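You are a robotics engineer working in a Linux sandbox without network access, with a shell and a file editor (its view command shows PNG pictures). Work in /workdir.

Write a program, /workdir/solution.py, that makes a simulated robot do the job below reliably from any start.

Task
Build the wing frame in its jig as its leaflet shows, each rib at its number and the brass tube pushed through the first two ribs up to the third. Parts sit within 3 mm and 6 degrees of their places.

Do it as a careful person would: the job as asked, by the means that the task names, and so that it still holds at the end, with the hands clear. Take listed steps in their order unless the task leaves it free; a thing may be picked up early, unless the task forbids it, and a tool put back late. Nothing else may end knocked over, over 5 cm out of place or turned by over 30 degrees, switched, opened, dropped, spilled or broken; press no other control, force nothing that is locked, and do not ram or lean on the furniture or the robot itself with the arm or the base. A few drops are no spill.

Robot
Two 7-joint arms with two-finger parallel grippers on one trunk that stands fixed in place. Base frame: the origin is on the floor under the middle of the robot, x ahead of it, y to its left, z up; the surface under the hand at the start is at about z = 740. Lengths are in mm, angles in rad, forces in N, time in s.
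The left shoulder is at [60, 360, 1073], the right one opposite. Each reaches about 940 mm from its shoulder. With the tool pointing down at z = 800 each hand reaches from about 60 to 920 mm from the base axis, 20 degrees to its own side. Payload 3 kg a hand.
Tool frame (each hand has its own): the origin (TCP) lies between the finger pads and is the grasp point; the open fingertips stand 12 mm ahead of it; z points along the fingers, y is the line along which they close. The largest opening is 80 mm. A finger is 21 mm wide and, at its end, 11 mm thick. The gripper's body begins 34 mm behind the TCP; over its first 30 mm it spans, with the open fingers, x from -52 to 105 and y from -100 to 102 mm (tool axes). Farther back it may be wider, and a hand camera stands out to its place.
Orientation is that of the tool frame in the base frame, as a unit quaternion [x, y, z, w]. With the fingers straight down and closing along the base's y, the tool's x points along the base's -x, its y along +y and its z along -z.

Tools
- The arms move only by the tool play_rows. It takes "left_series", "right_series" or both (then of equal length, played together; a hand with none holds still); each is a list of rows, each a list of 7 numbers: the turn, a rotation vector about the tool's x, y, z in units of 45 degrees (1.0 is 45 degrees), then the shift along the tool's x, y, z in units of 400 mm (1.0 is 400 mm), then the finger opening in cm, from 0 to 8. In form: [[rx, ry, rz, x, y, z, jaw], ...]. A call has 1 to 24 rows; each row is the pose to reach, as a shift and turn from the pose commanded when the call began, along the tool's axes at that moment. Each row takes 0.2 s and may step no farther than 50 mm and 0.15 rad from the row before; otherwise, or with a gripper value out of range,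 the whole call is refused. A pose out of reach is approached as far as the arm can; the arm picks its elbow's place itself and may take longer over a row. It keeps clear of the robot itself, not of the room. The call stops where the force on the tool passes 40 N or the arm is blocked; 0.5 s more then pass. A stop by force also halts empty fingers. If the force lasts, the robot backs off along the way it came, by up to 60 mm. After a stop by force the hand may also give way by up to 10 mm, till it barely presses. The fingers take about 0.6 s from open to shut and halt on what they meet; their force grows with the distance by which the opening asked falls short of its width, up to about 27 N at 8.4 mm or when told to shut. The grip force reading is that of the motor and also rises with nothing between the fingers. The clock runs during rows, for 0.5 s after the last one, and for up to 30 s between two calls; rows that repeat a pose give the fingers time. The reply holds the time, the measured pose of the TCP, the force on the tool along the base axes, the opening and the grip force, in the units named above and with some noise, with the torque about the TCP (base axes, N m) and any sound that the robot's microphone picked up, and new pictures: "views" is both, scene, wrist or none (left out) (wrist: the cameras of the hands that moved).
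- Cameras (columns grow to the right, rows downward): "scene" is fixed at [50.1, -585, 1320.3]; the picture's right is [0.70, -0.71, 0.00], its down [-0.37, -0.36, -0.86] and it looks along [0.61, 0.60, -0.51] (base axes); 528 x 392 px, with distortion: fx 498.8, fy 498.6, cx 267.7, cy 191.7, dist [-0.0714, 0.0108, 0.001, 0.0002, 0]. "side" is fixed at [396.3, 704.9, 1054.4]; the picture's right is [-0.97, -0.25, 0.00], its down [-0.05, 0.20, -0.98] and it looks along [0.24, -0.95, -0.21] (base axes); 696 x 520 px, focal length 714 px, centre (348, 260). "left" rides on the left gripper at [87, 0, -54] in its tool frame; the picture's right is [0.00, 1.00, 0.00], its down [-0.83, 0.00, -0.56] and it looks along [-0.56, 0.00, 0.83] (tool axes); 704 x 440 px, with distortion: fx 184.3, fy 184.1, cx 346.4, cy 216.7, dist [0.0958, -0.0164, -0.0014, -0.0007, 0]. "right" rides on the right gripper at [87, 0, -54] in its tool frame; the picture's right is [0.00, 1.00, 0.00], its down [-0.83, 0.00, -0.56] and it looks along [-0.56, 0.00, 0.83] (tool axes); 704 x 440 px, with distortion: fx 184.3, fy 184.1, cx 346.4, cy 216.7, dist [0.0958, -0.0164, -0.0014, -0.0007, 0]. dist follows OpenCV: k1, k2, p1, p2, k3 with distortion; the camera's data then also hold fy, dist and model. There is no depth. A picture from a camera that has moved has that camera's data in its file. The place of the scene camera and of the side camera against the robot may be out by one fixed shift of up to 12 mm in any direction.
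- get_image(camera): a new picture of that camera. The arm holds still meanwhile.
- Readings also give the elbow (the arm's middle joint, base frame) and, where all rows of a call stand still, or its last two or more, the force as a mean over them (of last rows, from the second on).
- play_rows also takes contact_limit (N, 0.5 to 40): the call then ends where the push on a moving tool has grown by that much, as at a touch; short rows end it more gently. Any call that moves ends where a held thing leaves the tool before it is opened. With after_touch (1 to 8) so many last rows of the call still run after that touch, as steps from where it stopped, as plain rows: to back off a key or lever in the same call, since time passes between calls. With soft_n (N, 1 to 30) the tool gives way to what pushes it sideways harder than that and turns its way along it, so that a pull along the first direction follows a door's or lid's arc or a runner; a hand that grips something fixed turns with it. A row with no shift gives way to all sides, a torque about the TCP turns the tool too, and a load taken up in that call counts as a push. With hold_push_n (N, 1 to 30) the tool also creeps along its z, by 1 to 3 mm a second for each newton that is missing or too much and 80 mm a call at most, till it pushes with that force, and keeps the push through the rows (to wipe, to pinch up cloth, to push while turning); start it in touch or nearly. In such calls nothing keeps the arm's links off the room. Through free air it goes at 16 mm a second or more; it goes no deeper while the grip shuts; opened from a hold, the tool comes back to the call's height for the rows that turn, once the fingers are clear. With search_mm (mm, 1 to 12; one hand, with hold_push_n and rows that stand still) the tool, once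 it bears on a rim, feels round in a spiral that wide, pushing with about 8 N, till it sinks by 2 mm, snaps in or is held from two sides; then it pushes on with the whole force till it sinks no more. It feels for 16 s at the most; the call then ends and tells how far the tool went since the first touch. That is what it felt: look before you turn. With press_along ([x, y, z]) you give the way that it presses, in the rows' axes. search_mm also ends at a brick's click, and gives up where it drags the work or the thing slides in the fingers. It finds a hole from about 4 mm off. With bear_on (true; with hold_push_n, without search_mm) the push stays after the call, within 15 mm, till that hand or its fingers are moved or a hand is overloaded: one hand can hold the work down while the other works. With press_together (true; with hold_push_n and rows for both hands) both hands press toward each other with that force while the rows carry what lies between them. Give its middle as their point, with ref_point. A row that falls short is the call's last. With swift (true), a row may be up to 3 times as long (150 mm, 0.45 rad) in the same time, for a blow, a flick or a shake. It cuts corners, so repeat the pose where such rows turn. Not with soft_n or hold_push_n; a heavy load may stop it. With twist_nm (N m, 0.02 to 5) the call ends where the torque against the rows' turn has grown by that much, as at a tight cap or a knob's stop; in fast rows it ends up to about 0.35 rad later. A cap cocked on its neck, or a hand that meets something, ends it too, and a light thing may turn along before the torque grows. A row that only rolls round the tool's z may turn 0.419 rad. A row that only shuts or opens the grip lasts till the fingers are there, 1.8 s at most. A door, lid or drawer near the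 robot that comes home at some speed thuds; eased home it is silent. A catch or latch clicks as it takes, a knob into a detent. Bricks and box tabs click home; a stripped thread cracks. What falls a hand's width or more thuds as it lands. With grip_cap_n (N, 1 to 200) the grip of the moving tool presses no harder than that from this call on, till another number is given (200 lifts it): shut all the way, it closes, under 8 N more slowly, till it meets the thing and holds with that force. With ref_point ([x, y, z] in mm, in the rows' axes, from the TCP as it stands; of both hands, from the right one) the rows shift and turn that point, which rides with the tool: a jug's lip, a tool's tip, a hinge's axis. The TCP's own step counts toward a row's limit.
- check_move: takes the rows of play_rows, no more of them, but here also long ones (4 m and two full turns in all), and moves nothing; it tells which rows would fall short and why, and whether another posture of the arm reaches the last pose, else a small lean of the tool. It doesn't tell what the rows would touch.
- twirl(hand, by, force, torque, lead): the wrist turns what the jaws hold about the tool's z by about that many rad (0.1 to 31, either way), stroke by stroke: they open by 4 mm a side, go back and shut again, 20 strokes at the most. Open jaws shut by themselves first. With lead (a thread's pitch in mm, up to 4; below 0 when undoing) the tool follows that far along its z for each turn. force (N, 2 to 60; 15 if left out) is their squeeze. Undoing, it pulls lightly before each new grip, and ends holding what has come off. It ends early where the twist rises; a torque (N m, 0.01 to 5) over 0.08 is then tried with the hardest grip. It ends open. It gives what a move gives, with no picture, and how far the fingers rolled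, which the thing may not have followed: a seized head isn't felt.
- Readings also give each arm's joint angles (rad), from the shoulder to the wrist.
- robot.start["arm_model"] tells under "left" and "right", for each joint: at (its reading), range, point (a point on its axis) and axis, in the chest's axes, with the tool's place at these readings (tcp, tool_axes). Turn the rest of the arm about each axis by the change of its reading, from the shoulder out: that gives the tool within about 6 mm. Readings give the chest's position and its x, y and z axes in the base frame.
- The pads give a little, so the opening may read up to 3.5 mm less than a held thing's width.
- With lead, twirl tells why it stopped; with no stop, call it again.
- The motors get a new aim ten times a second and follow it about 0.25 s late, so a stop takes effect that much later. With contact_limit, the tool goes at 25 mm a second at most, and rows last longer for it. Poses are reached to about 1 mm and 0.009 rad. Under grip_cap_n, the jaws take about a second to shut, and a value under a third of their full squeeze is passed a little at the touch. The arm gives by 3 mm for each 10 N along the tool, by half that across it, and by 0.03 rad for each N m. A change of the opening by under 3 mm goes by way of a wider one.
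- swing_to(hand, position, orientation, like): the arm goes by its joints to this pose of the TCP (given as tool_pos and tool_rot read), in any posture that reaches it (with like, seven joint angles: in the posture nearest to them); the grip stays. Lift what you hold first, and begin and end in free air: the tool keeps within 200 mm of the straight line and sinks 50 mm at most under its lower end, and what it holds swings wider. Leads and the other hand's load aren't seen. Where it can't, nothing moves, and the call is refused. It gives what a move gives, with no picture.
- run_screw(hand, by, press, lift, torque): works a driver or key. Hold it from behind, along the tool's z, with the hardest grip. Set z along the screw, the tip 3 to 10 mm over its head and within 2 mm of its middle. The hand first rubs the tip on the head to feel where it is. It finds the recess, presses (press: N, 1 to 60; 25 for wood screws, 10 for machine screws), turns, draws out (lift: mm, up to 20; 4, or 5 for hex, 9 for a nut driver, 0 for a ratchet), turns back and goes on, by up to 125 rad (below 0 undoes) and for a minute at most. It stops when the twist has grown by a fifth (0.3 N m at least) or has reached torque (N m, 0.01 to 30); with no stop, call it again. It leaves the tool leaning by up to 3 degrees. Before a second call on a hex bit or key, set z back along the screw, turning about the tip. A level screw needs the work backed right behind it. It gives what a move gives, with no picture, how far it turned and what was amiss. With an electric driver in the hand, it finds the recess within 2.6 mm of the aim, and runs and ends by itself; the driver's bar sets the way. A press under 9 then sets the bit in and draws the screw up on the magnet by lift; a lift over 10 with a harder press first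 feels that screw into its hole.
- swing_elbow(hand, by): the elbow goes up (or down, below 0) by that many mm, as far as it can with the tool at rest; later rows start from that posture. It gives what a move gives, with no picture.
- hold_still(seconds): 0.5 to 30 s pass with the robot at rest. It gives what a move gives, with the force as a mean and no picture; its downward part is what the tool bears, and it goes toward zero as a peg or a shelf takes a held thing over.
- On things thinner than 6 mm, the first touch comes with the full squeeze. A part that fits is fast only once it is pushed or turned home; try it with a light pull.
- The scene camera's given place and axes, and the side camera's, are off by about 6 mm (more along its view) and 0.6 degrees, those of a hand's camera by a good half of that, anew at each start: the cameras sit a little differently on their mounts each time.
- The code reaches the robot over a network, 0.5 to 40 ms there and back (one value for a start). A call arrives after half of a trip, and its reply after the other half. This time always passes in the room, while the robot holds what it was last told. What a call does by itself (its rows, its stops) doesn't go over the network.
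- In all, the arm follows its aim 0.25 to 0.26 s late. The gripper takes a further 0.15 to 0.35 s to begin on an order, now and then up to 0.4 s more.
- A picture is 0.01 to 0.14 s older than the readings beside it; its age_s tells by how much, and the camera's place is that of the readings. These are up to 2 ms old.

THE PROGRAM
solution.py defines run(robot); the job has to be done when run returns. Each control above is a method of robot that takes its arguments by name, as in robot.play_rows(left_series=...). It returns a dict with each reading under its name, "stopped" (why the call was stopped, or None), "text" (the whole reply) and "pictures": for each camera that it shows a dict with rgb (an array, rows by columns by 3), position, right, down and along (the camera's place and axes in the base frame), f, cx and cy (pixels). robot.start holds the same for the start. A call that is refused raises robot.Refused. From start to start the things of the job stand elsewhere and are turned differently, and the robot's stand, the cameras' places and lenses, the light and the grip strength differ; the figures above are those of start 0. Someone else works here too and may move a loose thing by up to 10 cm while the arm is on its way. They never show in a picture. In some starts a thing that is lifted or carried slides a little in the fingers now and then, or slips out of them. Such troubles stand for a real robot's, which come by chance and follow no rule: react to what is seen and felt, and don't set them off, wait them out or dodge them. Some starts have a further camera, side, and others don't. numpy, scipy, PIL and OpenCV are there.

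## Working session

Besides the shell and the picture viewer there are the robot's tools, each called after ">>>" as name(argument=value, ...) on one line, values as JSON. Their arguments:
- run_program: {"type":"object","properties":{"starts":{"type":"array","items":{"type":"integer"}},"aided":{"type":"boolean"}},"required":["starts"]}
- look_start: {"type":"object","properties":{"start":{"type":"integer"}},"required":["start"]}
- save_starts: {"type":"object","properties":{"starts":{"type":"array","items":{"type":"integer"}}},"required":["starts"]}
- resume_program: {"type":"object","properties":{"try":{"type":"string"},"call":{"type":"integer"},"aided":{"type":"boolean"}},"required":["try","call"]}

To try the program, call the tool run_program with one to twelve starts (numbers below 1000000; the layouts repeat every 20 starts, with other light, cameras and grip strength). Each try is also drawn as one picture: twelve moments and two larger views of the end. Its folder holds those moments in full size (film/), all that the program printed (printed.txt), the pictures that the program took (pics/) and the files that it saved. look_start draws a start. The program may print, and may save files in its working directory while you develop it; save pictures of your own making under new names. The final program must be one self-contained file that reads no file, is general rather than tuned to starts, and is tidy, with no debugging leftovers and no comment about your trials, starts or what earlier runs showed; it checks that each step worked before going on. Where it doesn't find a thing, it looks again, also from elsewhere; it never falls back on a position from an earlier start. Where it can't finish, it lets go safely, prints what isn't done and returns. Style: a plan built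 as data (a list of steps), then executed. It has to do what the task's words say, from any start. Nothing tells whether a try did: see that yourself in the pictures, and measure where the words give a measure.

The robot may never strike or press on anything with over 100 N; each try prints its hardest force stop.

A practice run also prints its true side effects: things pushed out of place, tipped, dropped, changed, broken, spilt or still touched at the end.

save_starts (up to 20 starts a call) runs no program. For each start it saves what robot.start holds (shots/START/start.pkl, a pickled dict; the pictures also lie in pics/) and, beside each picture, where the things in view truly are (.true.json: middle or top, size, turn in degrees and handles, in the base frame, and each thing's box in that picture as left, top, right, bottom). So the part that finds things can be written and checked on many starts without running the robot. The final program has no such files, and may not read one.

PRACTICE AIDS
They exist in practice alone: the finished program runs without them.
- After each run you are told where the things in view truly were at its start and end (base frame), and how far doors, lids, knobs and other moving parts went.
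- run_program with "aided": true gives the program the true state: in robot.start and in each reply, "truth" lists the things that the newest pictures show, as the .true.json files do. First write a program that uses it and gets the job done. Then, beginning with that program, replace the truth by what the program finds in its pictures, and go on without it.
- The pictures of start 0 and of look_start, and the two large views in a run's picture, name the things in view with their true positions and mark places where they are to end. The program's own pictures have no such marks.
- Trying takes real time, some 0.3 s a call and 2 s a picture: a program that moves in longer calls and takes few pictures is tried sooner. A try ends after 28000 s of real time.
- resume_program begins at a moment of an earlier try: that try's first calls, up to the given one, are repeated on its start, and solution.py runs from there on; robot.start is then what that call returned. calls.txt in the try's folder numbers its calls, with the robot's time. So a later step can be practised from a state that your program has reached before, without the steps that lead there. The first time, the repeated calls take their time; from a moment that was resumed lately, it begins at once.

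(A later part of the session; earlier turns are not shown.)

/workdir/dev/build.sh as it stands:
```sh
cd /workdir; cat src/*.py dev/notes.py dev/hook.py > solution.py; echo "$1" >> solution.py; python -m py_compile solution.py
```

```bash
cd /workdir; sh dev/build.sh ''; cat src/a_geometry.py src/b_models.py
```

```text
"""Builds the model wing frame in its jig, following the leaflet.

Every thing on the bench is modelled as convex pieces. The hand cameras find
the things by fitting those models to the edges in their pictures; the same
models give the clearances for each grip. Lengths are in mm, and angles in
degrees unless they are part of a rotation vector.
"""
import contextlib
import copy
import functools
import itertools
from dataclasses import dataclass, replace

import cv2
import numpy as np
from scipy.ndimage import gaussian_filter1d, map_coordinates
from scipy.optimize import linear_sum_assignment
from scipy.spatial import ConvexHull
from scipy.spatial.transform import Rotation


class Setback(Exception):
    """A step did not work out; it can be tried again after a new look."""


class OutOfReach(Setback):
    """An arm did not get all the way to its goal."""


# ---------------------------------------------------------------- geometry

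def pose(shift=(0, 0, 0), **turns):
    """A 4 x 4 pose: the shift, then the named turns (x=, y=, z=) in order."""
    result = np.eye(4)
    for axis, angle in turns.items():
        result[:3, :3] = result[:3, :3] @ cv2.Rodrigues(np.radians(angle) * np.eye(3)["xyz".index(axis)])[0]
    result[:3, 3] = shift
    return result


def twist(six):
    """The pose of a shift and a rotation vector."""
    result = pose(six[:3])
    result[:3, :3] = Rotation.from_rotvec(six[3:]).as_matrix()
    return result


def untwist(frame):
    return np.r_[frame[:3, 3], Rotation.from_matrix(frame[:3, :3]).as_rotvec()]


def inverse(frame):
    result = np.eye(4)
    result[:3, :3] = frame[:3, :3].T
    result[:3, 3] = -frame[:3, :3].T @ frame[:3, 3]
    return result


def apply(frame, points):
    return np.asarray(points, float) @ frame[:3, :3].T + frame[:3, 3]


def moved(frame, shift):
    """The pose shifted along the base axes."""
    return pose(shift) @ frame


def between(first, second, share):
    """The pose that lies this share of the way from the first to the second."""
    return first @ twist(untwist(inverse(first) @ second) * share)


def angle_between(first, second):
    return np.degrees(np.arccos(np.clip((np.sum(first[:3, :3] * second[:3, :3]) - 1) / 2, -1, 1)))


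def heading(frame):
    return np.degrees(np.arctan2(frame[1, 0], frame[0, 0]))


def unit(vectors):
    return vectors / np.maximum(np.linalg.norm(vectors, axis=-1, keepdims=True), 1e-9)


def box(xs, ys, zs):
    return np.array(list(itertools.product(xs, ys, zs)), float)


def prism(outline, ys):
    """An outline in x and z, drawn out along y."""
    return np.array([(x, y, z) for y in ys for x, z in outline], float)


def circle(radius, sides=16):
    angles = np.arange(sides) * 2 * np.pi / sides
    return radius * np.c_[np.cos(angles), np.sin(angles)]


class Shape:
    """Convex pieces, with points sampled along their edges."""

    def __init__(self, pieces, spacing=2.5):
        faces, samples = [], []
        for corners in pieces:
            planes = []
            for plane in ConvexHull(corners).equations:
                if not any(np.allclose(plane, known, atol=1e-5) for known in planes):
                    planes.append(plane)
            planes = np.array(planes)
            faces.append(planes)
            touching = np.abs(corners @ planes[:, :3].T + planes[:, 3]) < 1e-3
            for a, b in itertools.combinations(range(len(corners)), 2):
                shared = np.flatnonzero(touching[a] & touching[b])
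                if len(shared) == 2:
                    edge = corners[b] - corners[a]
                    length = np.linalg.norm(edge)
                    count = int(np.clip(length / spacing, min(3, np.ceil(length / 1.5)), 60))
                    samples += [np.vstack([corners[a] + edge * (i + 0.5) / count, edge / length,
                                           planes[shared, :3]]) for i in range(count)]
        samples = np.array(samples)
        self.points, self.tangents, self.normals = samples[:, 0], samples[:, 1], samples[:, 2:]
        self.planes = np.tile([0.0, 0, 0, -1], (len(faces), max(map(len, faces)), 1))
        for row, planes in zip(self.planes, faces):
            row[:len(planes)] = planes
        self.corners = np.vstack(pieces)
        self.low, self.high = self.corners.min(0), self.corners.max(0)
        self.middle = (self.low + self.high) / 2
        self.ends = np.array([(self.low[0], 0, 0), (self.high[0], 0, 0)])
        self.centres = np.array([(p.min(0) + p.max(0)) / 2 for p in pieces])
        self.radii = np.array([np.linalg.norm(np.ptp(p, axis=0)) / 2 for p in pieces])

    def hit(self, origin, rays):
        """How far each ray goes before it meets the shape (inf if it misses)."""
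        towards = self.centres - origin
        aside = np.sum(towards ** 2, 1) - (rays @ towards.T) ** 2
        ray, piece = np.nonzero(aside < self.radii ** 2)
        planes = self.planes[piece]
        rate = np.einsum("ijk,ik->ij", planes[..., :3], rays[ray]) + 1e-12
        crossing = -(planes[..., :3] @ origin + planes[..., 3]) / rate
        enter = np.where(rate < 0, crossing, -np.inf).max(1)
        leave = np.where(rate > 0, crossing, np.inf).min(1)
        met = (enter < leave) & (enter > 0)
        distance = np.full(len(rays), np.inf)
        np.minimum.at(distance, ray[met], enter[met])
        return distance

    def clearance(self, points, limit):
        """About how far the nearest of the points is outside the shape, up to the limit."""
        points = points[np.all((points > self.low - limit) & (points < self.high + limit), axis=1)]
        apart = np.linalg.norm(points[:, None] - self.centres, axis=2) - self.radii
        point, piece = np.nonzero(apart < limit)
        planes = self.planes[piece]
        heights = np.einsum("ijk,ik->ij", planes[..., :3], points[point]) + planes[..., 3]
        heights[~planes[..., :3].any(2)] = -np.inf
        return heights.max(1).min(initial=limit)


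def distance(first, first_pose, second, second_pose, limit):
    """About how far two shapes are apart, up to the limit; below 0 they overlap."""
    into = inverse(second_pose) @ first_pose
    corners = apply(into, first.corners)
    if np.any(corners.min(0) > second.high + limit) or np.any(corners.max(0) < second.low - limit):
        return limit
    return min(second.clearance(apply(into, first.points), limit),
               first.clearance(apply(inverse(into), second.points), limit))


# ---------------------------------------------------------------- the kit
#
# The jig's frame lies on its plan sheet: x runs from the leading to the
# trailing edge and y from the tip to the root. A part's frame has x along its
# length, from nose to tail or from tip to root, and y across it.

TABLE = 740.0
BOARD = 14.2
SEAT = 12.7
RIB_CRADLE = 7.9
SPAR_X = -33.5
CRADLE_YS = (138, 50, -82)
RIB_YS = 160.0 - 44.0 * np.arange(7)
STRIP_HALF = 147.0
STRIP_Y = 16.8
WEB_TOP = 13.8
TUBE_HOLE = (22.0, 0.0, 9.0)
TUBE_HALF = 50.0
SLOTS = 32.0 * np.arange(-3, 4)

# Colour mixes in which a thing stands out from its surroundings.
WOOD = (1.0, 0.0, -1.0)
DARK = (-0.3, -0.6, -0.1)
GREY = (0.4, -1.0, 0.2)
PAPER = (1.0, -0.9, 0.0)


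# How far a thing may be from where it is thought to be: mm along, then degrees about its axes.
STANDING = (10.0, 10.0, 0.005, 0.002, 0.002, 3.0)
LYING = (3.0, 3.0, 0.4, 0.05, 0.02, 2.0)
ASLANT = (3.0, 3.0, 8.0, 0.3, 8.0, 3.0)
TUMBLED = (5.0, 5.0, 5.0, 12.0, 6.0, 6.0)
SLACK = {"fixture": STANDING, "tube": ASLANT}


@dataclass(eq=False)
class Thing:
    """home: a part's place in the jig. stop: the height of the post at a strip's root end.

    overhang: 1 for a rib that stands rootward of all the spar's cradles, -1 for one that stands tipward.
    """
    name: str
    kind: str
    shape: Shape
    colour: tuple
    home: np.ndarray = None
    bulk: Shape = None
    lines: np.ndarray = None
    stop: float = 0.0
    overhang: int = 0
    pose: np.ndarray = None
    last_pose: np.ndarray = None
    tumbled: bool = False

    def __post_init__(self):
        self.bulk = self.bulk or self.shape

    @property
    def middle(self):
        return apply(self.pose, self.bulk.middle)

    @property
    def slack(self):
        return SLACK.get(self.kind, TUMBLED if self.tumbled else LYING)

    def both_ways(self):
        """Its pose, and that pose turned end for end."""
        return [self.pose, pose(self.middle, z=180) @ moved(self.pose, -self.middle)]

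    def forget(self):
        if self.pose is not None:
            self.last_pose, self.pose = self.pose, None


def strip_line(root_x, sweep):
    """The place of a strip that moves by sweep along x from one rib to the next."""
    slope = sweep / 44.0
    return pose((root_x + slope * (STRIP_Y - RIB_YS[0]), STRIP_Y, SEAT), z=-np.degrees(np.arctan(slope)))


LEADING_LINE, SPAR_LINE, TRAILING_LINE = strip_line(-74.2, -2), strip_line(SPAR_X, 0), strip_line(71.35, 6)
# The heights of the stops at the strips' root ends.
LEADING_STOP, SPAR_STOP, TRAILING_STOP = 8.0, 19.9, 5.8


def cradle(place, half, top):
    """A post with a chamfered slot along its y."""
    outer = half + 3.4
    wall = np.array([(half, 0), (outer, 0), (outer, top), (half + 2, top), (half, top - 2.4)])
    pieces = [box((-outer, outer), (-3.5, 3.5), (-SEAT, 0))]
    pieces += [prism(wall * (side, 1), (-3.5, 3.5)) for side in (-1, 1)]
    return [apply(place, piece) for piece in pieces]


def jig_model():
    posts = [box((-45.4, 14.3), (-152.4, -134.5), (0, SEAT))]
    for x, y in itertools.product((-49.5, 11.5), RIB_YS):
        posts += cradle(pose((x, y, SEAT), z=90), 2.44, RIB_CRADLE)
    for line, half, stop in ((LEADING_LINE, 4.47, LEADING_STOP), (SPAR_LINE, 4.47, SPAR_STOP),
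                             (TRAILING_LINE, 8.45, TRAILING_STOP)):
        for y in CRADLE_YS:
            posts += cradle(line @ pose((0, (y - STRIP_Y) / line[1, 1], 0)), half, 5.9)
        x = apply(line, (0, 150.7, 0))[0]
        posts.append(box((x - 4.85, x + 4.85), (164.6, 170.4), (0, SEAT + stop)))
    pins = [box((x - 2.5, x + 2.5), (-146, -141), (SEAT, SEAT + 12)) for x in (-33.5, 2.5)]
    board = box((-96, 96), (-187, 187), (-BOARD, 0))
    printed = [[(x, y, 0), (1, 0, 0)] for k, y in enumerate(RIB_YS) for x in np.arange(-60 + 1.5 * k, 62 - 6.2 * k, 2)]
    printed += [[(x, y, 0), (0, 1, 0)] for x in (-29.5, -37.5) for y in np.arange(-130, 130, 3)]
    return Thing("jig", "fixture", Shape(posts), DARK, bulk=Shape(posts + pins + [board]), lines=np.array(printed))


def jig_rims():
    """The edges of the jig's board, which are of bare wood."""
    return [Shape([box(np.multiply(xs, side), np.multiply(ys, side), (-BOARD, 0))])
            for xs, ys in (((91, 96), (-187, 187)), ((-96, 96), (182, 187))) for side in (-1, 1)]


def holder_model():
    pieces = [box((-110, 110), (-43, 43), (0, 5))]
    for y in (-32.5, 30):
        ys = (y - 4.5, y + 4.5)
        pieces.append(box((-106, 106), ys, (5, 12)))
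        pieces += [box((x + 2.5 * side, x + 6 * side), ys, (12, 19)) for x in SLOTS for side in (-1, 1)]
    return Thing("rib holder", "fixture", Shape(pieces), GREY)


def rack_model():
    pieces = [box((-57.5, 61.5), (-125, 125), (0, 6))]
    pieces += [box((-57.5, 57.5), (y - 4, y + 4), (6, 18)) for y in (-114.5, -35.5, 35.5, 114.5)]
    pieces += [box((x - 1.5, x + 1.5), (y - 4, y + 4), (18, 23)) for x in (-54, -42) for y in (-35.5, 35.5)]
    return Thing("stick holder", "fixture", Shape(pieces), GREY)


def leaflet_model():
    """The leaning card; its frame lies under the middle of its lower edge."""
    card = prism([(0, 4), (150, 265), (152, 265), (2, 4)], (-210, 210))
    stand = prism([(-5, 0), (151, 265), (230, 265), (100, 0)], (-210, 210))
    return Thing("leaflet", "fixture", Shape([card]), PAPER, bulk=Shape([stand]))


def rib_model(k):
    nose, tail, notch = -35.7 + 2 * k, 96.0 - 6 * k, 4.45
    front = [(nose + 1.2, 0), (nose, 1.2), (-notch, 0)]
    front += [(nose + (-notch - nose) * share, z) for share, z in ((0, 10), (0.25, 13.8), (0.6, 17.3), (1, 20.3))]
    rear = [(tail - 1.2, 0), (tail, 1.2), (notch, 0)]
    rear += [(notch + (tail - notch) * share, z) for share, z in ((0, 20.1), (0.27, 18.6), (0.6, 13.4), (1, 5))]
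    pieces = [prism(front, (-2, 2)), prism(rear, (-2, 2)), box((-notch - 1, notch + 1), (-2, 2), (6.15, WEB_TOP))]
    overhang = int(RIB_YS[k] > max(CRADLE_YS)) - int(RIB_YS[k] < min(CRADLE_YS))
    return Thing(f"rib {k + 1}", "rib", Shape(pieces), WOOD, home=pose((SPAR_X, RIB_YS[k], SEAT)), overhang=overhang)


def strip_model(name, section, line, stop):
    corners = apply(pose(z=-90), prism(section, (-STRIP_HALF, STRIP_HALF)))
    return Thing(name, "strip", Shape([corners]), WOOD, home=line @ pose(z=90), stop=stop)


def block_model():
    profile = [(0.02, 0), (0, 3.4), (0, 10.1), (0.14, 18), (0.31, 19.7), (0.51, 18.4), (1, 2.8), (1, 0)]
    sections = [(15, -51.4, 51.7, 1), (-3.1, -47.3, 48.5, 0.95), (-13.5, -36.7, 37.5, 0.7), (-15.1, -29.9, 29.8, 0.59)]
    corners = [(nose + (tail - nose) * share, y, z * scale) for y, nose, tail, scale in sections for share, z in profile]
    return Thing("tip block", "block", Shape([np.array(corners)]), WOOD, home=pose((-12.8, -145.4, SEAT)))


def tube_model():
    corners = np.vstack([prism(circle(4), (2 - TUBE_HALF, TUBE_HALF - 2)), prism(circle(3), (-TUBE_HALF, TUBE_HALF))])
    home = pose((SPAR_X, RIB_YS[2] + 2 + TUBE_HALF, SEAT)) @ pose(TUBE_HOLE, z=90)
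    return Thing("tube", "tube", Shape([apply(pose(z=-90), corners)]), WOOD, home=home)


def kit():
    spar = [(-3.2, 0), (-4, 0.8), (-4, 5.2), (-3.2, 6), (3.2, 6), (4, 5.2), (4, 0.8), (3.2, 0)]
    leading = [(-3, 0), (4, 0), (4, 10), (0, 8.7), (-3, 6.8), (-4, 3.5), (-4, 1.2)]
    trailing = [(-8, 0), (8, 0), (8, 1.9), (-8, 5.5)]
    things = [jig_model(), holder_model(), rack_model(), leaflet_model(),
              strip_model("trailing edge", trailing, TRAILING_LINE, TRAILING_STOP),
              strip_model("leading edge", leading, LEADING_LINE, LEADING_STOP),
              strip_model("lower spar", spar, SPAR_LINE, SPAR_STOP),
              strip_model("upper spar", spar, moved(SPAR_LINE, (0, 0, WEB_TOP)), SPAR_STOP - WEB_TOP),
              *map(rib_model, range(7)), block_model(), tube_model()]
    return {thing.name: thing for thing in things}


@functools.lru_cache(maxsize=None)
def gripper_shape(opening):
    """Fingers, body, camera and wrist in the tool's frame, for a whole-numbered opening."""
    pieces = [box((-half, half), side * (opening / 2 + np.array([0, thick])), zs) for side in (-1, 1)
              for half, thick, zs in ((10.9, 11.9, (-3.7, 12)), (12.1, 22.7, (-20, -3.7)), (12.1, 29, (-34, -20)))]
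    pieces.append(box((-34, 34), (-101, 101), (-105, -33)))
    pieces.append(box((-52, 87), (-24, 24), (-105, -44)))
    pieces.append(prism(circle(20, 8) + (87, -54), (-22, 22)))
    pieces.append(box((-52, 52), (-52, 52), (-230, -105)))
    return Shape(pieces, spacing=6.0)


# The outlines, in y and z, of a finger's two parts as the camera sees them.
PAD = ((0, 10), (14, 10), (16, -9), (0, -9))
SHANK = ((5, -6), (17, -4), (28, -22), (28, -40), (12, -40), (12, -22))


def fingers_as_seen(opening, outline):
    return [np.array([(x, side * (opening / 2 + y), z) for x in (-11, 11) for y, z in outline]) for side in (-1, 1)]
```

```bash
cd /workdir; cat src/c_vision.py src/d_hand.py
```

```text
# ---------------------------------------------------------------- vision

class View:
    """One picture of a hand's camera."""

    def __init__(self, hand, picture):
        self.hand, self.tool, self.gap = hand, hand.tool, hand.gap
        self.rgb = np.asarray(picture["rgb"], np.float32)
        self.focal = np.array([picture["f"], picture.get("fy", picture["f"])])
        self.centre = np.array([picture["cx"], picture["cy"]])
        self.dist = picture.get("dist", np.zeros(5))
        self.given = pose(picture["position"])
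        self.given[:3, :3] = np.transpose([picture["right"], picture["down"], picture["along"]])
        self.clear = np.zeros(self.rgb.shape[:2], np.uint8)
        self.clear[6:-66, 6:-6] = 1
        for piece in fingers_as_seen(self.gap, PAD) + fingers_as_seen(self.gap, SHANK):
            blank_out(self.clear, self.project(apply(self.tool, piece)), 1 if self.gap < 40 else 12)

    @property
    def frame(self):
        return self.given @ self.hand.mount_error

    def project(self, points):
        """The pixels of base-frame points; those out of the lens's range land far outside."""
        local = apply(inverse(self.frame), points)
        x, y = np.moveaxis(local[..., :2] / np.maximum(local[..., 2:], 1e-3), -1, 0)
        k1, k2, p1, p2, k3 = self.dist
        x, y = np.clip(x, -5, 5), np.clip(y, -5, 5)
        r2 = np.minimum(x * x + y * y, 4.5)
        gain = 1 + r2 * (k1 + r2 * (k2 + r2 * k3))
        bent = (x * gain + 2 * p1 * x * y + p2 * (r2 + 2 * x * x), y * gain + p1 * (r2 + 2 * y * y) + 2 * p2 * x * y)
        return np.stack(bent, -1) * self.focal + self.centre

    def usable(self, pixels):
        """Whether the pixels lie in the picture, clear of the gripper."""
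        return sample(self.clear, pixels, order=0) > 0

    def masked(self, border, outlines):
        """This view with all blanked out that lies beyond the border or within the outlines, given as base-frame points."""
        view, inside = copy.copy(self), np.zeros_like(self.clear)
        rim = np.linspace(border, np.roll(border, -1, 0), 20, axis=1).reshape(-1, 3)
        cv2.fillPoly(inside, [np.int32(self.project(rim))], 1)
        view.clear = self.clear * cv2.erode(inside, np.ones((9, 9)))
        for points in outlines:
            blank_out(view.clear, self.project(points), 3)
        return view

    def classes(self):
        """How much each pixel looks like wood, dark plastic, paper and the mat; the grey fingers give the white."""
        beside = np.ones_like(self.clear)
        for piece in fingers_as_seen(self.gap, SHANK):
            blank_out(beside, self.project(apply(self.tool, piece)), 1)
        white = np.median(self.rgb[cv2.dilate(beside, np.ones((21, 21))) == 0], axis=0) / 0.93
        rgb = cv2.GaussianBlur(self.rgb, (0, 0), 0.6) / white
        red, green, blue = np.moveaxis(rgb, -1, 0)
        level = rgb.mean(2)
        wood = ramp((red - blue) / (0.4 * level + 0.6), 0.09, 0.22) * ramp(red - green, -0.08, -0.02)
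        mat = ramp((green - red) / (level + 0.05), 0.1, 0.22)
        plain, light = np.clip(1 - wood - mat, 0, 1), ramp(level, 0.45, 0.65)
        return np.dstack([wood, plain * (1 - light), plain * light, mat]).astype(np.float32)


def blank_out(image, pixels, border):
    outline = cv2.convexHull(np.int32(pixels.round()))
    cv2.fillConvexPoly(image, outline, 0)
    cv2.polylines(image, [outline], True, 0, border)


def ramp(values, low, high):
    return np.clip((values - low) / (high - low), 0, 1)


def sample(image, pixels, order=1):
    return map_coordinates(image, [pixels[..., 1], pixels[..., 0]], order=order)


def overhead(views, mix, points):
    """The mix of classes that the views show on a level grid of points, the steep and near views counting most."""
    total, weights = 0.0, 1e-12
    for view in views:
        pixels = view.project(points).astype(np.float32)
        sight = view.frame[:3, 3] - points
        weight = sight[..., 2] ** 4 / np.sum(sight ** 2, -1) ** 3
        weight *= cv2.remap(view.clear, pixels, None, cv2.INTER_NEAREST)
        total += weight * cv2.remap(view.classes[..., :len(mix)] @ np.float32(mix), pixels, None, cv2.INTER_LINEAR)
        weights += weight
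    return total / weights


def level_grid(xs, ys, z):
    return np.stack(np.broadcast_arrays(xs[None], ys[:, None], z), -1)


def outside(points, region):
    """How far each point lies outside the outline of the region's points, as seen from above."""
    lines = ConvexHull(region[:, :2]).equations
    return (points[..., :2] @ lines[:, :2].T + lines[:, 2]).max(-1)


def find_mat(views):
    """The corners of the green mat that covers the bench, as far as it is near."""
    grid = level_grid(np.arange(350, 1000, 4), np.arange(-600, 600, 4), TABLE)
    green = cv2.morphologyEx(np.uint8(overhead(views, (0, 0, 0, 1), grid) > 0.5), cv2.MORPH_OPEN, np.ones((4, 4)))
    patches = cv2.connectedComponents(green)[1]
    points = grid[patches == 1 + np.argmax(np.bincount(patches.ravel())[1:])]
    return points[ConvexHull(points[:, :2]).vertices]


def stencil(corners, cell):
    """Points and weights that add up to 1 on a footprint and 0 around it; the ends count as much as the middle."""
    low, high = corners[:, :2].min(0), corners[:, :2].max(0)
    axes = [np.arange(a - 5 * cell, b + 5 * cell, cell / 2) for a, b in zip(low, high)]
    points = np.stack(np.meshgrid(*axes), -1).reshape(-1, 2)
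    out = outside(points, corners)
    long = np.argmax(high - low)
    along = points[:, long] - (low + high)[long] / 2
    beyond = np.abs(along) - (high - low)[long] / 2
    abreast = (points[:, 1 - long] > low[1 - long]) & (points[:, 1 - long] < high[1 - long])
    inside, ring = out < 0, (out > 1.5 * cell) & (out < 4.5 * cell)
    weights = (inside / inside.sum() - (ring & (beyond < 0)) / np.sum(ring & (beyond < 0))) / 3
    for end in (along < 0, along > 0):
        within, past = inside & end & (beyond > -4 * cell), ring & end & abreast & (beyond > 0)
        weights += (within / within.sum() - past / past.sum()) / 3
    return points[weights != 0], weights[weights != 0]


def search(views, corners, mix, centre, span, yaws, cell=1.5, taken=()):
    """The best place (score, pose) for a footprint within the span of the centre, whose z is the height to look at.

    The outlines in taken belong to other things and are blanked out.
    """
    points, weights = stencil(corners, cell)
    radius = int(np.linalg.norm(points, axis=1).max() / cell) + 2
    counts = np.ceil(np.broadcast_to(span, 2) / cell).astype(int)
    xs, ys = (middle + cell * np.arange(-count - radius, count + radius + 1) for middle, count in zip(centre, counts))
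    grid = level_grid(xs, ys, centre[2])
    seen = overhead(views, mix, grid).astype(np.float32)
    for other in taken:
        blank_out(seen, (other[:, :2] - (xs[0], ys[0])) / cell, 2)
    best = (-np.inf, None)
    for yaw in yaws:
        cells = np.int32((points @ pose(z=yaw)[:2, :2].T / cell).round()) + radius
        kernel = np.zeros((2 * radius + 1,) * 2, np.float32)
        np.add.at(kernel, (cells[:, 1], cells[:, 0]), weights)
        _, score, _, (column, row) = cv2.minMaxLoc(cv2.matchTemplate(seen, kernel, cv2.TM_CCORR))
        if score > best[0]:
            best = (score, pose(grid[row + radius, column + radius], z=yaw))
    return best


def outline_samples(view, thing, others):
    """The thing's edges that stand out against the background: points and directions across them, in its frame."""
    shape, eye = thing.shape, apply(inverse(thing.pose), view.frame[:3, 3])
    sight = shape.points - eye
    facing = np.einsum("ijk,ik->ij", shape.normals, unit(sight))
    rim = (facing[:, 0] * facing[:, 1] < 0) & view.usable(view.project(apply(thing.pose, shape.points)))
    points, sight = shape.points[rim], sight[rim]
    across = unit(np.cross(shape.tangents[rim], sight))
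    across *= np.sign(np.einsum("ik,ijk->i", across, shape.normals[rim]))[:, None]
    depth = np.linalg.norm(sight, axis=1)
    pixel = across * depth[:, None] / (1.2 * view.focal[0])
    free = np.isfinite(shape.hit(eye, unit(sight - 1.2 * pixel)))
    for steps in (0.3, 2.5):
        free &= np.isinf(shape.hit(eye, unit(sight + steps * pixel)))
    free &= shape.hit(eye, unit(sight - 0.05 * pixel)) > depth - 1.5
    points, across, tangents, pixel, depth = (a[free] for a in (points, across, shape.tangents[rim], pixel, depth))
    free = np.ones(len(points), bool)
    for other in others:
        into = inverse(other.pose) @ thing.pose
        for steps in (-2, 2.5):
            met = other.bulk.hit(apply(into, eye), unit(points + steps * pixel - eye) @ into[:3, :3].T)
            free &= np.isinf(met) if other.colour == thing.colour and steps > 0 else met > depth - 1.5
    return points[free], across[free], tangents[free]


def printed_samples(view, thing, others):
    """The points of the thing's printed lines that nothing covers."""
    points, tangents = thing.lines[:, 0], thing.lines[:, 1]
    across = np.cross(tangents, (0, 0, 1))
    free = view.usable(view.project(apply(thing.pose, points)))
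    for other in (thing, *others):
        into = inverse(other.pose) @ thing.pose
        eye = apply(inverse(other.pose), view.frame[:3, 3])
        for side in (-2.5, 2.5):
            sight = apply(into, points[free] + side * across[free]) - eye
            free[free] = other.bulk.hit(eye, unit(sight)) > np.linalg.norm(sight, axis=1) - 1
    return points[free], across[free], tangents[free]


def find_edges(view, thing, samples, reach, printed):
    """Looks across each sample for the picture's edge or line, as far as reach pixels.

    Gives the points that were in sight, the pixels found, the directions across them, and which were found.
    """
    points, across, tangents = samples
    pixels, ahead, aside = (view.project(apply(thing.pose, points + 0.1 * step)) for step in (0, tangents, across))
    normals = unit(ahead - pixels) @ [[0, 1], [-1, 0]]
    normals *= np.sign(np.sum((aside - pixels) * normals, 1))[:, None]
    seen = view.usable(pixels + 2.5 * normals) & view.usable(pixels - 2.5 * normals)
    points, pixels, normals = points[seen], pixels[seen], normals[seen]
    offsets = np.arange(-reach - 5, reach + 5.1, 0.25)
    profiles = sample(view.rgb @ np.float32(thing.colour), pixels[:, None] + normals[:, None] * offsets[:, None])
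    if printed:
        strength, least = -gaussian_filter1d(profiles, 6, order=2) * 36, 1.5
    else:
        strength, least = -gaussian_filter1d(profiles, 3.5, order=1) * 4, 3.5
    peaks = np.zeros_like(strength)
    inner = strength[:, 1:-1]
    peaks[:, 1:-1] = inner * ((inner >= strength[:, :-2]) & (inner > strength[:, 2:]))
    best = np.argmax(peaks * (np.abs(offsets) <= reach) * (1 - 0.5 * np.abs(offsets) / reach), 1).clip(1, len(offsets) - 2)
    before, peak, after = (strength[np.arange(len(best)), best + k] for k in (-1, 0, 1))
    offset = offsets[best] + 0.125 * (before - after) / np.minimum(before - 2 * peak + after, -1e-6)
    return points, pixels + normals * offset[:, None], normals, (peak > least) & (np.abs(offset) <= reach)


def fit(views, thing, spread, others=(), reaches=(6, 3, 2), calibrate=False):
    """Moves the thing's pose till its edges lie on the pictures'; gives the share of them that then do.

    spread: how far the pose may be off, in mm along and degrees about the thing's axes. With calibrate,
    the views are of one hand and the error of its camera's mount is found as well.
    """
    start, swell = thing.pose, 0.0
    firmness = 1 / np.r_[spread[:3], np.radians(spread[3:]), 0.15, np.r_[5, 5, 5, 0.01, 0.01, 0.01][:6 * calibrate]]
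    share = 0.0
    for reach in reaches:
        found = [(view, False, *find_edges(view, thing, outline_samples(view, thing, others), reach, False))
                 for view in views]
        if thing.lines is not None:
            found += [(view, True, *find_edges(view, thing, printed_samples(view, thing, others), reach, True))
                      for view in views]
        for _ in range(4):
            slopes, misses, hits = [], [], []
            for view, printed, points, pixels, normals, good in found:
                placed = apply(thing.pose, points)
                now = view.project(placed)
                slope = np.stack([np.sum((view.project(placed + step) - now) * normals, 1) for step in 0.01 * np.eye(3)], 1) / 0.01
                own, lens = slope @ thing.pose[:3, :3], slope @ view.frame[:3, :3]
                columns = [own, np.cross(points, own), np.full((len(points), 1), 1.0 - printed)]
                if calibrate:
                    columns += [-lens, -np.cross(apply(inverse(view.frame), placed), lens)]
                slopes.append(np.hstack(columns))
                misses.append(np.sum((pixels - now) * normals, 1) - swell * (not printed))
                hits.append(good)
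            slopes, misses, hits = map(np.concatenate, (slopes, misses, hits))
            weights = hits / (1 + (misses / (reach / 4)) ** 2)
            off = np.r_[untwist(inverse(start) @ thing.pose), swell, untwist(views[0].hand.mount_error)[:6 * calibrate]]
            step = np.linalg.solve(slopes.T * weights @ slopes + np.diag(firmness ** 2),
                                   slopes.T @ (weights * misses) - firmness ** 2 * off)
            thing.pose = thing.pose @ twist(step[:6])
            swell += step[6]
            if calibrate:
                views[0].hand.mount_error = views[0].hand.mount_error @ twist(step[7:])
        share = np.sum(hits & (np.abs(misses) < 1.0)) / (len(misses) + 5)
    return share


# ---------------------------------------------------------------- the hands

DOWN = pose(y=180)
CAMERA = np.array([87.0, 0.0, -54.0])
WIDE = 80.0
UP = np.array([0.0, 0.0, 1.0])
# Where a part is passed from one hand to the other.
EXCHANGE = np.array([520.0, 0.0, 960.0])


def tool_pose(place, yaw=0.0, lean=0.0, roll=0.0):
    """Fingers down. At yaw 0 the camera is on the robot's side; lean points the fingers away from it."""
    return pose(place, z=yaw, y=-lean, x=roll) @ DOWN


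def camera_pose(place, yaw=0.0, lean=0.0, roll=0.0):
    """The tool's pose that puts its camera at the place."""
    return tool_pose(place, yaw, lean, roll) @ pose(-CAMERA)


class Hand:
    """One arm with its gripper and camera."""

    def __init__(self, robot, side):
        self.robot, self.side = robot, side
        self.sign = 1 if side == "left" else -1
        self.shoulder = np.array([60.0, 360.0 * self.sign, 1073.0])
        self.rest = tool_pose((600, 560 * self.sign, 1000))
        self.offer = tool_pose(EXCHANGE, -35 * self.sign, 0, -45 * self.sign)
        self.mount_error = np.eye(4)
        # What it holds, that part's pose in the tool's frame, and its pose where it was picked up.
        self.load = self.hold = self.origin = None
        self.read(robot.start)
        self.aim, self.jaw, self.first_joints = self.tool, WIDE, self.joints

    def read(self, reply):
        self.tool = pose(reply[f"{self.side}_tool_pos"])
        self.tool[:3, :3] = Rotation.from_quat(reply[f"{self.side}_tool_rot"]).as_matrix()
        self.gap, self.joints = reply[f"{self.side}_finger_gap"], list(reply[f"{self.side}_joint angles"])
        self.force = np.array(reply.get(f"{self.side}_mean force", reply[f"{self.side}_ft_force"]), float)
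        if self.load:
            self.load.pose = self.tool @ self.hold

    def look(self):
        return View(self, self.robot.get_image(camera=self.side)["pictures"][self.side])

    def bearing(self, place):
        """The direction from the shoulder to the place."""
        return np.degrees(np.arctan2(*(place - self.shoulder)[1::-1]))

    def yaw(self, tool):
        """The tool's yaw, counted within the wrist's travel, and how far that is from the travel's middle."""
        axes = tool @ DOWN
        yaw = np.degrees(np.arctan2(axes[1, 0] - axes[0, 1], axes[0, 0] + axes[1, 1]))
        middle = self.bearing(tool[:3, 3]) - 45 * self.sign
        off = (yaw - middle + 180) % 360 - 180
        return middle + off, abs(off)

    def spare_reach(self, tool):
        """How many mm the arm has to spare at this pose; below 0 it is out of reach."""
        out = apply(tool, (0, 0, -207)) - self.shoulder
        along = out @ tool[:3, 2]
        stretch = np.hypot(np.linalg.norm(out - along * tool[:3, 2]) - 88, along)
        return min(713 - stretch, stretch - 260, 4 * (148 - self.yaw(tool)[1]))

    def path(self, start, end, step=40.0, ease=True):
        """Poses for rows from start to end, turning the way that the wrist allows."""
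        yaws = self.yaw(start)[0], self.yaw(end)[0]
        tilts = [pose(z=-yaw) @ moved(tool, -tool[:3, 3]) for yaw, tool in zip(yaws, (start, end))]
        turn = np.radians(abs(yaws[1] - yaws[0])) + np.linalg.norm(untwist(inverse(tilts[0]) @ tilts[1])[3:])
        shift = end[:3, 3] - start[:3, 3]
        rows = max(np.linalg.norm(shift) / step, turn / min(0.13, step / 150))
        count = int(max(1.5 * rows, np.sqrt(20 * rows)) if ease else rows) + 1
        shares = np.arange(1, count + 1) / count
        shares = shares ** 2 * (3 - 2 * shares) if ease else shares
        return [pose(start[:3, 3] + shift * share, z=np.interp(share, (0, 1), yaws)) @ between(*tilts, share)
                for share in shares]

    def rows(self, tools):
        steps = [untwist(inverse(self.aim) @ tool) for tool in tools]
        return {f"{self.side}_series": [[*map(float, step[3:] / (np.pi / 4)), *map(float, step[:3] / 400), self.jaw / 10]
                                        for step in steps]}

    def can_go(self, *stops):
        """Asks the robot whether the arm would get through these poses."""
        legs = [self.path(start, end, ease=False) for start, end in zip((self.aim, *stops), stops)]
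        tools = [tool for leg in legs for tool in leg[::-(len(leg) * len(legs) // 24 + 1)][::-1]]
        reply = self.robot.check_move(**self.rows(tools))
        note("can_go", self.side, reply["text"])
        return f"{self.side} hand would fall short" not in reply

    def play(self, tools, jaw=None, **options):
        """Runs through the poses, one to a row; tells whether a touch stopped it."""
        self.jaw = self.jaw if jaw is None else float(np.clip(jaw, 0, WIDE))
        for first in range(0, len(tools), 24):
            batch = tools[first:first + 24]
            reply = self.robot.play_rows(**self.rows(batch), **options)
            self.read(reply)
            stopped, miss = reply["stopped"], untwist(inverse(batch[-1]) @ self.tool)
            if stopped and "left the tool" in stopped and self.load:
                self.load.forget()
                self.load.tumbled, self.load = True, None
            elif stopped and "contact_limit" in options:
                start, way = self.aim[:3, 3], (batch[-1] - self.aim)[:3, 3]
                self.aim = between(self.aim, batch[-1], (self.tool[:3, 3] - start) @ way / max(way @ way, 1e-6))
                return True
            if stopped or "hold_push_n" not in options and max(np.linalg.norm(miss[:3]) / 12, np.linalg.norm(miss[3:]) / 0.08) > 1:
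                self.aim = self.tool
                note("SHORT", batch[-1], self.tool, self.spare_reach(batch[-1]), reply["text"].split("\n")[0], reply[f"{self.side}_joint angles"])
                raise Setback(f"the {self.side} hand {stopped}") if stopped else OutOfReach(f"the {self.side} hand fell short")
            self.aim = batch[-1]
        return False

    def go(self, *stops, jaw=None, step=40.0):
        tools = [self.aim]
        for stop in stops:
            if not np.allclose(stop, tools[-1], atol=1e-3):
                tools += self.path(tools[-1], stop, step)
        self.play(tools[1:] + tools[-1:], jaw)
        # Rows count from the robot's own aim, which the readings show only roughly.
        self.aim = between(self.aim, self.tool, 0.3)

    def unwind(self):
        """Swings the arm back to its first posture if its shoulder has wound round, which would shorten its reach."""
        if abs(self.joints[0] - self.first_joints[0]) > 1.8:
            note("UNWIND", self.joints)
            with contextlib.suppress(self.robot.Refused):
                self.read(self.robot.swing_to(hand=self.side, position=self.aim[:3, 3].tolist(), like=self.first_joints,
                                              orientation=Rotation.from_matrix(self.aim[:3, :3]).as_quat().tolist()))
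                self.aim = self.tool
            note("UNWOUND", self.joints, self.tool)

    def settle_on(self, goal, tolerance=0.35):
        """Corrects the pose until the readings show it at the goal."""
        self.go(goal, step=12.0)
        for _ in range(10):
            miss = untwist(inverse(goal) @ self.tool)
            if np.hypot(*miss[:2]) < tolerance and abs(miss[2]) < 2 * tolerance and np.abs(miss[3:]).max() < tolerance / 100:
                break
            self.aim = between(self.aim, self.tool, 0.5)
            self.play([goal])

    def feel(self, goal, limit=2.0, step=0.8):
        """Moves slowly toward the goal; tells whether it touched something on the way."""
        return self.play(self.path(self.aim, goal, step, ease=False), contact_limit=limit)

    def work_up_to(self, goal, limit, step):
        """Feels its way to the goal, and goes on after a touch while it gains ground; tells whether it got there."""
        left = np.inf
        for _ in range(5):
            if not self.feel(goal, limit, step):
                return True
            left, before = np.linalg.norm((goal - self.tool)[:3, 3]), left
            note("touch", left, self.force)
            if left > before - 0.6:
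                break
        return False

    def bear(self, tools, way, force, **options):
        """Runs through the poses while creeping along the way to keep up that force."""
        self.play(tools, hold_push_n=force, press_along=[*map(float, way @ self.aim[:3, :3])], **options)
        self.aim = self.tool

    def press(self, way, force, far):
        """Creeps along the way, giving to the sides, till that force holds it up; tells whether it did so soon enough."""
        start = self.tool
        while (self.tool - start)[:3, 3] @ way < far:
            before = self.tool
            self.bear([self.aim] * 4, way, force, soft_n=1)
            note("press", (self.tool - start)[:3, 3], self.force)
            if np.linalg.norm((self.tool - before)[:3, 3]) < 0.25:
                return True
        return False

    def drag(self, shift, force=3.0):
        """Moves level by the shift while bearing down with the force; ends early where the fingers sink."""
        start = self.tool
        for stop in self.path(start, moved(start, shift), 9.0, ease=False):
            sunk = (self.tool - start)[2, 3]
            note("drag", (self.tool - start)[:3, 3], self.force)
            if sunk < -2.5:
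                break
            self.bear(self.path(self.aim, moved(stop, sunk * UP), 1.5, ease=False), -UP, force)

    def set_jaw(self, opening, **options):
        self.play([self.aim] * 3, opening, **options)
        if self.gap < self.jaw - 1:
            note("SLOW JAW", self.gap, self.jaw)
            self.play([self.aim] * 3)
```

```bash
cd /workdir; cat src/e_bench.py
```

```text
# ---------------------------------------------------------------- the bench

RACK_PLACES = {"trailing edge": 48, "leading edge": 21, "lower spar": -2, "upper spar": -25}
JIG_VIEWS = (((-20, 0, 165), 0, -20), ((-120, 0, 95), 0, 20), ((-70, -50, 120), 40, 0),
             ((-20, -100, 110), 80, 10), ((-20, 100, 110), -80, 10))


def overlooks(place):
    """Poses from which a hand's camera sees the place, the nearest first."""
    return [camera_pose(place + (-back, aside, up), yaw, lean)
            for back, up, lean in ((30, 170, -15), (90, 150, 0), (150, 150, 10))
            for aside, yaw in ((70, -20), (-70, 20), (0, 0))]


class Bench:
    """The two hands, and what is known of the things before them."""

    def __init__(self, robot):
        self.things = kit()
        self.jig, self.holder, self.rack, self.leaflet = (
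            self.things[name] for name in ("jig", "rib holder", "stick holder", "leaflet"))
        self.hands = [Hand(robot, "right"), Hand(robot, "left")]
        self.built = []
        self.tried = []
        self.mat = None
        self.calibrated = False
        self.shifts = itertools.cycle((0, 35, -25, 70))

    def known(self, *but):
        return [thing for thing in self.things.values() if thing.pose is not None and thing not in but]

    def other(self, hand):
        return self.hands[hand is self.hands[0]]

    def home(self, part):
        return self.jig.pose @ part.home

    def has_tried(self, tool):
        """Whether fingers have set to work at about this pose before."""
        steps = [untwist(inverse(tool) @ earlier) for earlier in self.tried]
        return any(np.linalg.norm(step[:3]) < 5 and np.linalg.norm(step[3:]) < 0.05 for step in steps)

    # ---- room to move

    def fits(self, shape, place, margin, *but):
        """Whether the shape, put there, keeps this far from the table and the things."""
        if apply(place, shape.corners)[:, 2].min() < TABLE + min(margin, 0.8):
            return False
        return all(distance(shape, place, thing.bulk, thing.pose, margin) >= margin for thing in self.known(*but))

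    def is_free(self, hand, tool, opening, margin=6.0):
        """Whether the hand, with what it holds, can stand at this pose in free air."""
        gripper, other = gripper_shape(round(opening)), self.other(hand)
        return (hand.spare_reach(tool) > -3 and self.fits(gripper, tool, margin, hand.load)
                and (not other.load or distance(gripper, tool, gripper_shape(round(other.gap)), other.tool, 8) >= 8)
                and (not hand.load or self.fits(hand.load.shape, tool @ hand.hold, margin, hand.load)))

    def park(self, hand):
        if np.abs(hand.aim - hand.rest).max() > 20:
            self.travel(hand, hand.rest, alone=False)
            note("parked", hand.joints)
            hand.unwind()

    def travel(self, hand, goal, jaw=None, alone=True):
        """Takes the hand to the goal by a clear way; to be alone, it waits for the other one, if empty, to make room."""
        if alone and not self.other(hand).load:
            self.park(self.other(hand))
        opening = hand.gap if jaw is None else max(jaw, hand.gap)
        near = np.linalg.norm((goal - hand.aim)[:3, 3]) < 150
        for height, back in ((0, 0), (835, 0), (890, 0), (950, 0), (950, 70), (1000, 150))[1 - near:]:
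            ups = [moved(tool, (0, 0, max(0, height - tool[2, 3]))) for tool in (hand.aim, goal)]
            over = [moved(tool, (-back, 0, 0)) for tool in ups]
            if all(self.is_free(hand, tool, opening, 4.0) for tool in hand.path(*over, 20, ease=False)):
                if height:
                    hand.go(ups[0], over[0])
                return hand.go(over[1], ups[1], goal, jaw=jaw)
        raise Setback(f"no clear way for the {hand.side} hand")

    # ---- looking

    def look_from(self, hand, tools, enough=99):
        """Pictures from those of the poses that the hand can take."""
        views = []
        for tool in tools:
            if len(views) < enough and not hand.load and hand.spare_reach(tool) > 0 and self.is_free(hand, tool, WIDE):
                with contextlib.suppress(OutOfReach):
                    self.travel(hand, tool, WIDE)
                views.append(hand.look())
        return views

    def place(self, thing, where):
        """Sets a thing's pose; the parts that are built move with the jig."""
        thing.pose = where
        for part in self.built if thing is self.jig else ():
            part.pose = self.home(part)

    def fit(self, views, thing, spread=LYING, reaches=(6, 3, 2), calibrate=False):
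        """Refines a thing's pose; gives the share of its edges that the pictures confirm."""
        note("fit?", thing.name, thing.pose)
        share = fit(views, thing, spread, self.known(thing), reaches, calibrate) if views else 0.0
        self.place(thing, thing.pose)
        note("fit", thing.name, len(views), share, thing.pose)
        return share

    def spot(self, views, thing, places, span, turns, level=0.0, mix=(1, 0, 0), cell=1.5):
        """Searches round each of the places for the thing's footprint, and moves the thing to the best."""
        taken = [apply(other.pose, other.shape.corners) for other in self.known(thing)
                 if other.kind != "fixture" and thing.kind != "fixture"]
        found = []
        for place in places:
            lying = moved(place, -place[:3, 3])
            score, best = search(views, apply(pose(z=-heading(place)) @ lying, thing.bulk.corners), mix,
                                 place[:3, 3] + (0, 0, level), span, heading(place) + np.asarray(turns), cell, taken)
            found.append((score, moved(best, (0, 0, -level)) @ pose(z=-heading(place)) @ lying))
        score, best = max(found, key=lambda item: item[0])
        self.place(thing, best)
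        note("spot", thing.name, score, thing.pose)
        return score

    def best_fit(self, views, thing, starts, spread=LYING, reaches=(8, 4, 2), favoured=None, leeway=2000):
        """Fits the thing from each of the poses and keeps the best.

        A fit that is turned from the favoured pose counts for less; by leeway degrees it would count for nothing.
        """
        results = []
        for start in starts:
            self.place(thing, start)
            share = self.fit(views, thing, spread, reaches)
            results.append((share - (0 if favoured is None else angle_between(favoured, thing.pose) / leeway), share, thing.pose))
        _, share, best = max(results, key=lambda item: item[0])
        self.place(thing, best)
        return share

    def fit_loose(self, views, part, starts):
        """Fits a loose part. The tube may have slipped lengthwise, and may lie aslant unless it is down on the table."""
        if part.kind == "tube":
            starts = [start @ pose((along, 0, 0)) for start in starts for along in (0, -6, 6)]
        share = self.best_fit(views, part, starts, part.slack, (6, 3, 2))
        if part.kind == "tube" and part.pose[2, 3] < TABLE + 6.5:
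            share = self.best_fit(views, part, [pose((*part.pose[:2, 3], TABLE + 4), z=heading(part.pose))], LYING, (4, 2))
        return share

    def survey(self):
        """Looks over the whole bench, each time from other places, and finds every thing anew."""
        shift = next(self.shifts)
        views = []
        for hand in self.hands:
            views += self.look_from(hand, [camera_pose((680 - shift, y * hand.sign + shift, 1000), -90 * hand.sign, -22)
                                           for y in (285, 165, 45)])
        for thing in self.things.values():
            thing.forget()
        if not self.calibrated:
            self.find_fixtures(views, 0.0)
            self.calibrate(views)
        self.find_fixtures(views, 0.4)
        self.mat = np.maximum(find_mat(views), (0, self.jig.pose[1, 3] - 240, 0))
        loose = [part for part in self.things.values() if part.kind != "fixture" and part not in self.built]
        self.find_ribs(views, [part for part in loose if part.kind == "rib"])
        for part in loose:
            self.find_part(views, part)
        for fixture in (self.rack, self.holder):
            self.fit(views, fixture, STANDING)
        for part in loose:
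            if part.pose is None:
                self.hunt(views, part)

    def find_fixtures(self, views, least_share):
        score = self.spot(views, self.jig, [pose((650, -50, TABLE + BOARD))], (200, 300), range(-90, 90, 2), 0, (0, 0.5, 1), 3)
        if self.best_fit(views, self.jig, self.jig.both_ways(), STANDING, (10, 6, 3)) < least_share or score < 0.25:
            raise Setback("the jig was not found")
        behind = pose(apply(self.jig.pose, (180, 0, -BOARD)))
        self.spot(views, self.rack, [behind], 120, range(-30, 31, 2), 4, (0.5, 1, 0), 2)
        self.fit(views, self.rack, STANDING)
        self.spot(views, self.holder, [pose((620, 150, TABLE))], (170, 230), range(-90, 90, 2), 5, (0.5, 1, 0), 2)
        self.fit(views, self.holder, STANDING)
        foot = box((0, 12), (-210, 210), (0, 1))
        self.leaflet.pose = search(views, foot, (0.3, 0, 1), apply(self.rack.pose, (80, 90, 0)), (100, 130), range(-15, 16), 2)[1]
        self.fit(views, self.leaflet, STANDING, (12, 8, 4, 2))

    def calibrate(self, overview):
        """Finds how each hand's camera sits on its mount, from pictures of the jig."""
        for hand in self.hands[::-1]:
            middle = self.jig.pose @ pose((0, 20 + 80 * hand.sign, 0))
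            overview = overview + self.look_from(hand, [middle @ camera_pose(*view) for view in JIG_VIEWS])
        for hand, spread in zip(self.hands, (STANDING, (0.003,) * 6)):
            views = [view for view in overview if view.hand is hand]
            if self.fit(views, self.jig, spread, (24, 16, 16, 12, 10, 8, 6, 6, 3, 2), calibrate=True) < 0.7:
                raise Setback("the pictures of the jig do not agree")
            note("mount", hand.side, hand.mount_error)
        self.calibrated = True

    def find_ribs(self, views, ribs):
        """Tells by their lengths which rib stands in which slot of the holder."""
        if not ribs:
            return
        views = views + self.look_from(self.hands[1], [
            self.holder.pose @ camera_pose((x, 10, 170), 0, -15) for x in (-70, 0, 60)])
        self.fit(views, self.holder, STANDING)
        choices = []
        for turn in (0, 180):
            slots = [self.holder.pose @ pose(z=turn) @ pose((x, -15.5, 12), z=90) for x in SLOTS]
            scores = np.array([[search(views, rib.shape.corners, (1, 0, 0), slot[:3, 3] + (0, 0, 4), 3, [heading(slot)])[0]
                                for slot in slots] for rib in ribs])
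            pairs = linear_sum_assignment(scores, maximize=True)
            note("ribs", turn, pairs[1], scores[pairs])
            choices.append((scores[pairs].sum(), [slots[k] for k in pairs[1]]))
        for rib, slot in zip(ribs, max(choices, key=lambda choice: choice[0])[1]):
            rib.pose = slot

    def find_part(self, views, part):
        """Looks for a part where it is kept and where it was last; its pose stays unknown if it is at neither."""
        if part.tumbled:
            part.pose = None
            return
        if part.kind == "strip":
            place = self.rack.pose @ pose((RACK_PLACES[part.name], 0, 18), z=90)
            self.spot(views, part, [place], (8, 15), np.arange(-3, 3.1, 0.5), 3)
        elif part.kind == "rib":
            self.spot(views, part, [part.pose], 3, [0], 4)
        elif part.kind == "block":
            self.spot(views, part, [pose((700, 50, z)) for z in (TABLE, TABLE + BOARD)], (220, 330), range(0, 360, 4), 4)
        else:
            places = [self.rack.pose @ pose((-48, 0, z), z=90) for z in (4, 13, 22)]
            self.spot(views, part, places, (70, 120), range(-90, 90, 3))
        starts = part.both_ways() if part.kind == "block" else [part.pose]
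        if part.last_pose is not None:
            starts.append(part.last_pose)
        share = self.fit_loose(views, part, starts)
        note("found", part.name, share, part.pose)
        if share < 0.6:
            part.pose = None

    def look_round(self, place):
        """Close pictures of a place from several sides."""
        hand = max(self.hands, key=lambda hand: hand.spare_reach(camera_pose(place)))
        ring = [camera_pose((place[0] + x, place[1] + y, 905), yaw, lean) for x, y, yaw, lean in (
            (-80, 0, 0, -5), (-15, -80, 30, -15), (0, 0, 0, -20), (-15, 80, -30, -15), (70, 0, -90 * hand.sign, -20))]
        return self.look_from(hand, ring + overlooks(place), 5)

    def sightings(self, views, part, centre, span, dismissed):
        """The poses, one for each way up and each height, in which the part best matches wood that nothing explains."""
        outlines = [apply(thing.pose, thing.shape.points) for thing in self.known(part, self.jig, self.holder, self.rack)]
        outlines += [apply(self.jig.pose, rim.points) for rim in jig_rims()] + dismissed
        views = [view.masked(self.mat, outlines) for view in views]
        found = []
        for roll, level in itertools.product((0,) if part.kind == "tube" else (0, 90, 180, 270), range(4, 60, 12)):
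            lying = pose(x=roll) @ pose(-part.shape.middle)
            score, place = search(views, apply(lying, part.shape.corners), (1, 0, 0), (*centre[:2], TABLE + level), span,
                                  range(0, 360, 2 if part.kind == "strip" else 4), 2.0)
            found.append((score, place @ lying))
        found.sort(key=lambda item: -item[0])
        note("sightings", [item[0] for item in found[:4]], found[0][1])
        return [place for _, place in found]

    def hunt(self, views, part):
        """Looks for a part that has strayed. It may lie any way up, on the mat or across other things."""
        centre = self.jig.middle if part.last_pose is None else apply(part.last_pose, part.shape.middle)
        part.tumbled, dismissed = True, []
        views = views + self.look_round(centre)
        for span in (120, 300, 300):
            rough = self.sightings(views, part, centre, span, dismissed)[0]
            middle = apply(rough, part.shape.middle)
            near = self.look_round(middle) if np.hypot(*(middle - centre)[:2]) > 30 else []
            starts = [] if part.last_pose is None else [part.last_pose]
            for part.pose in self.sightings(near + views, part, middle, 40, dismissed)[:8]:
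                starts += part.both_ways()
            dump(self, part, views, near, rough)
            share = self.best_fit(near + views, part, starts, part.slack, (10, 6, 3, 2), part.last_pose)
            note("hunted", part.name, share, part.middle, part.pose)
            if share > 0.6:
                return
            part.pose = None
            dismissed.append(apply(rough, part.shape.points))
```

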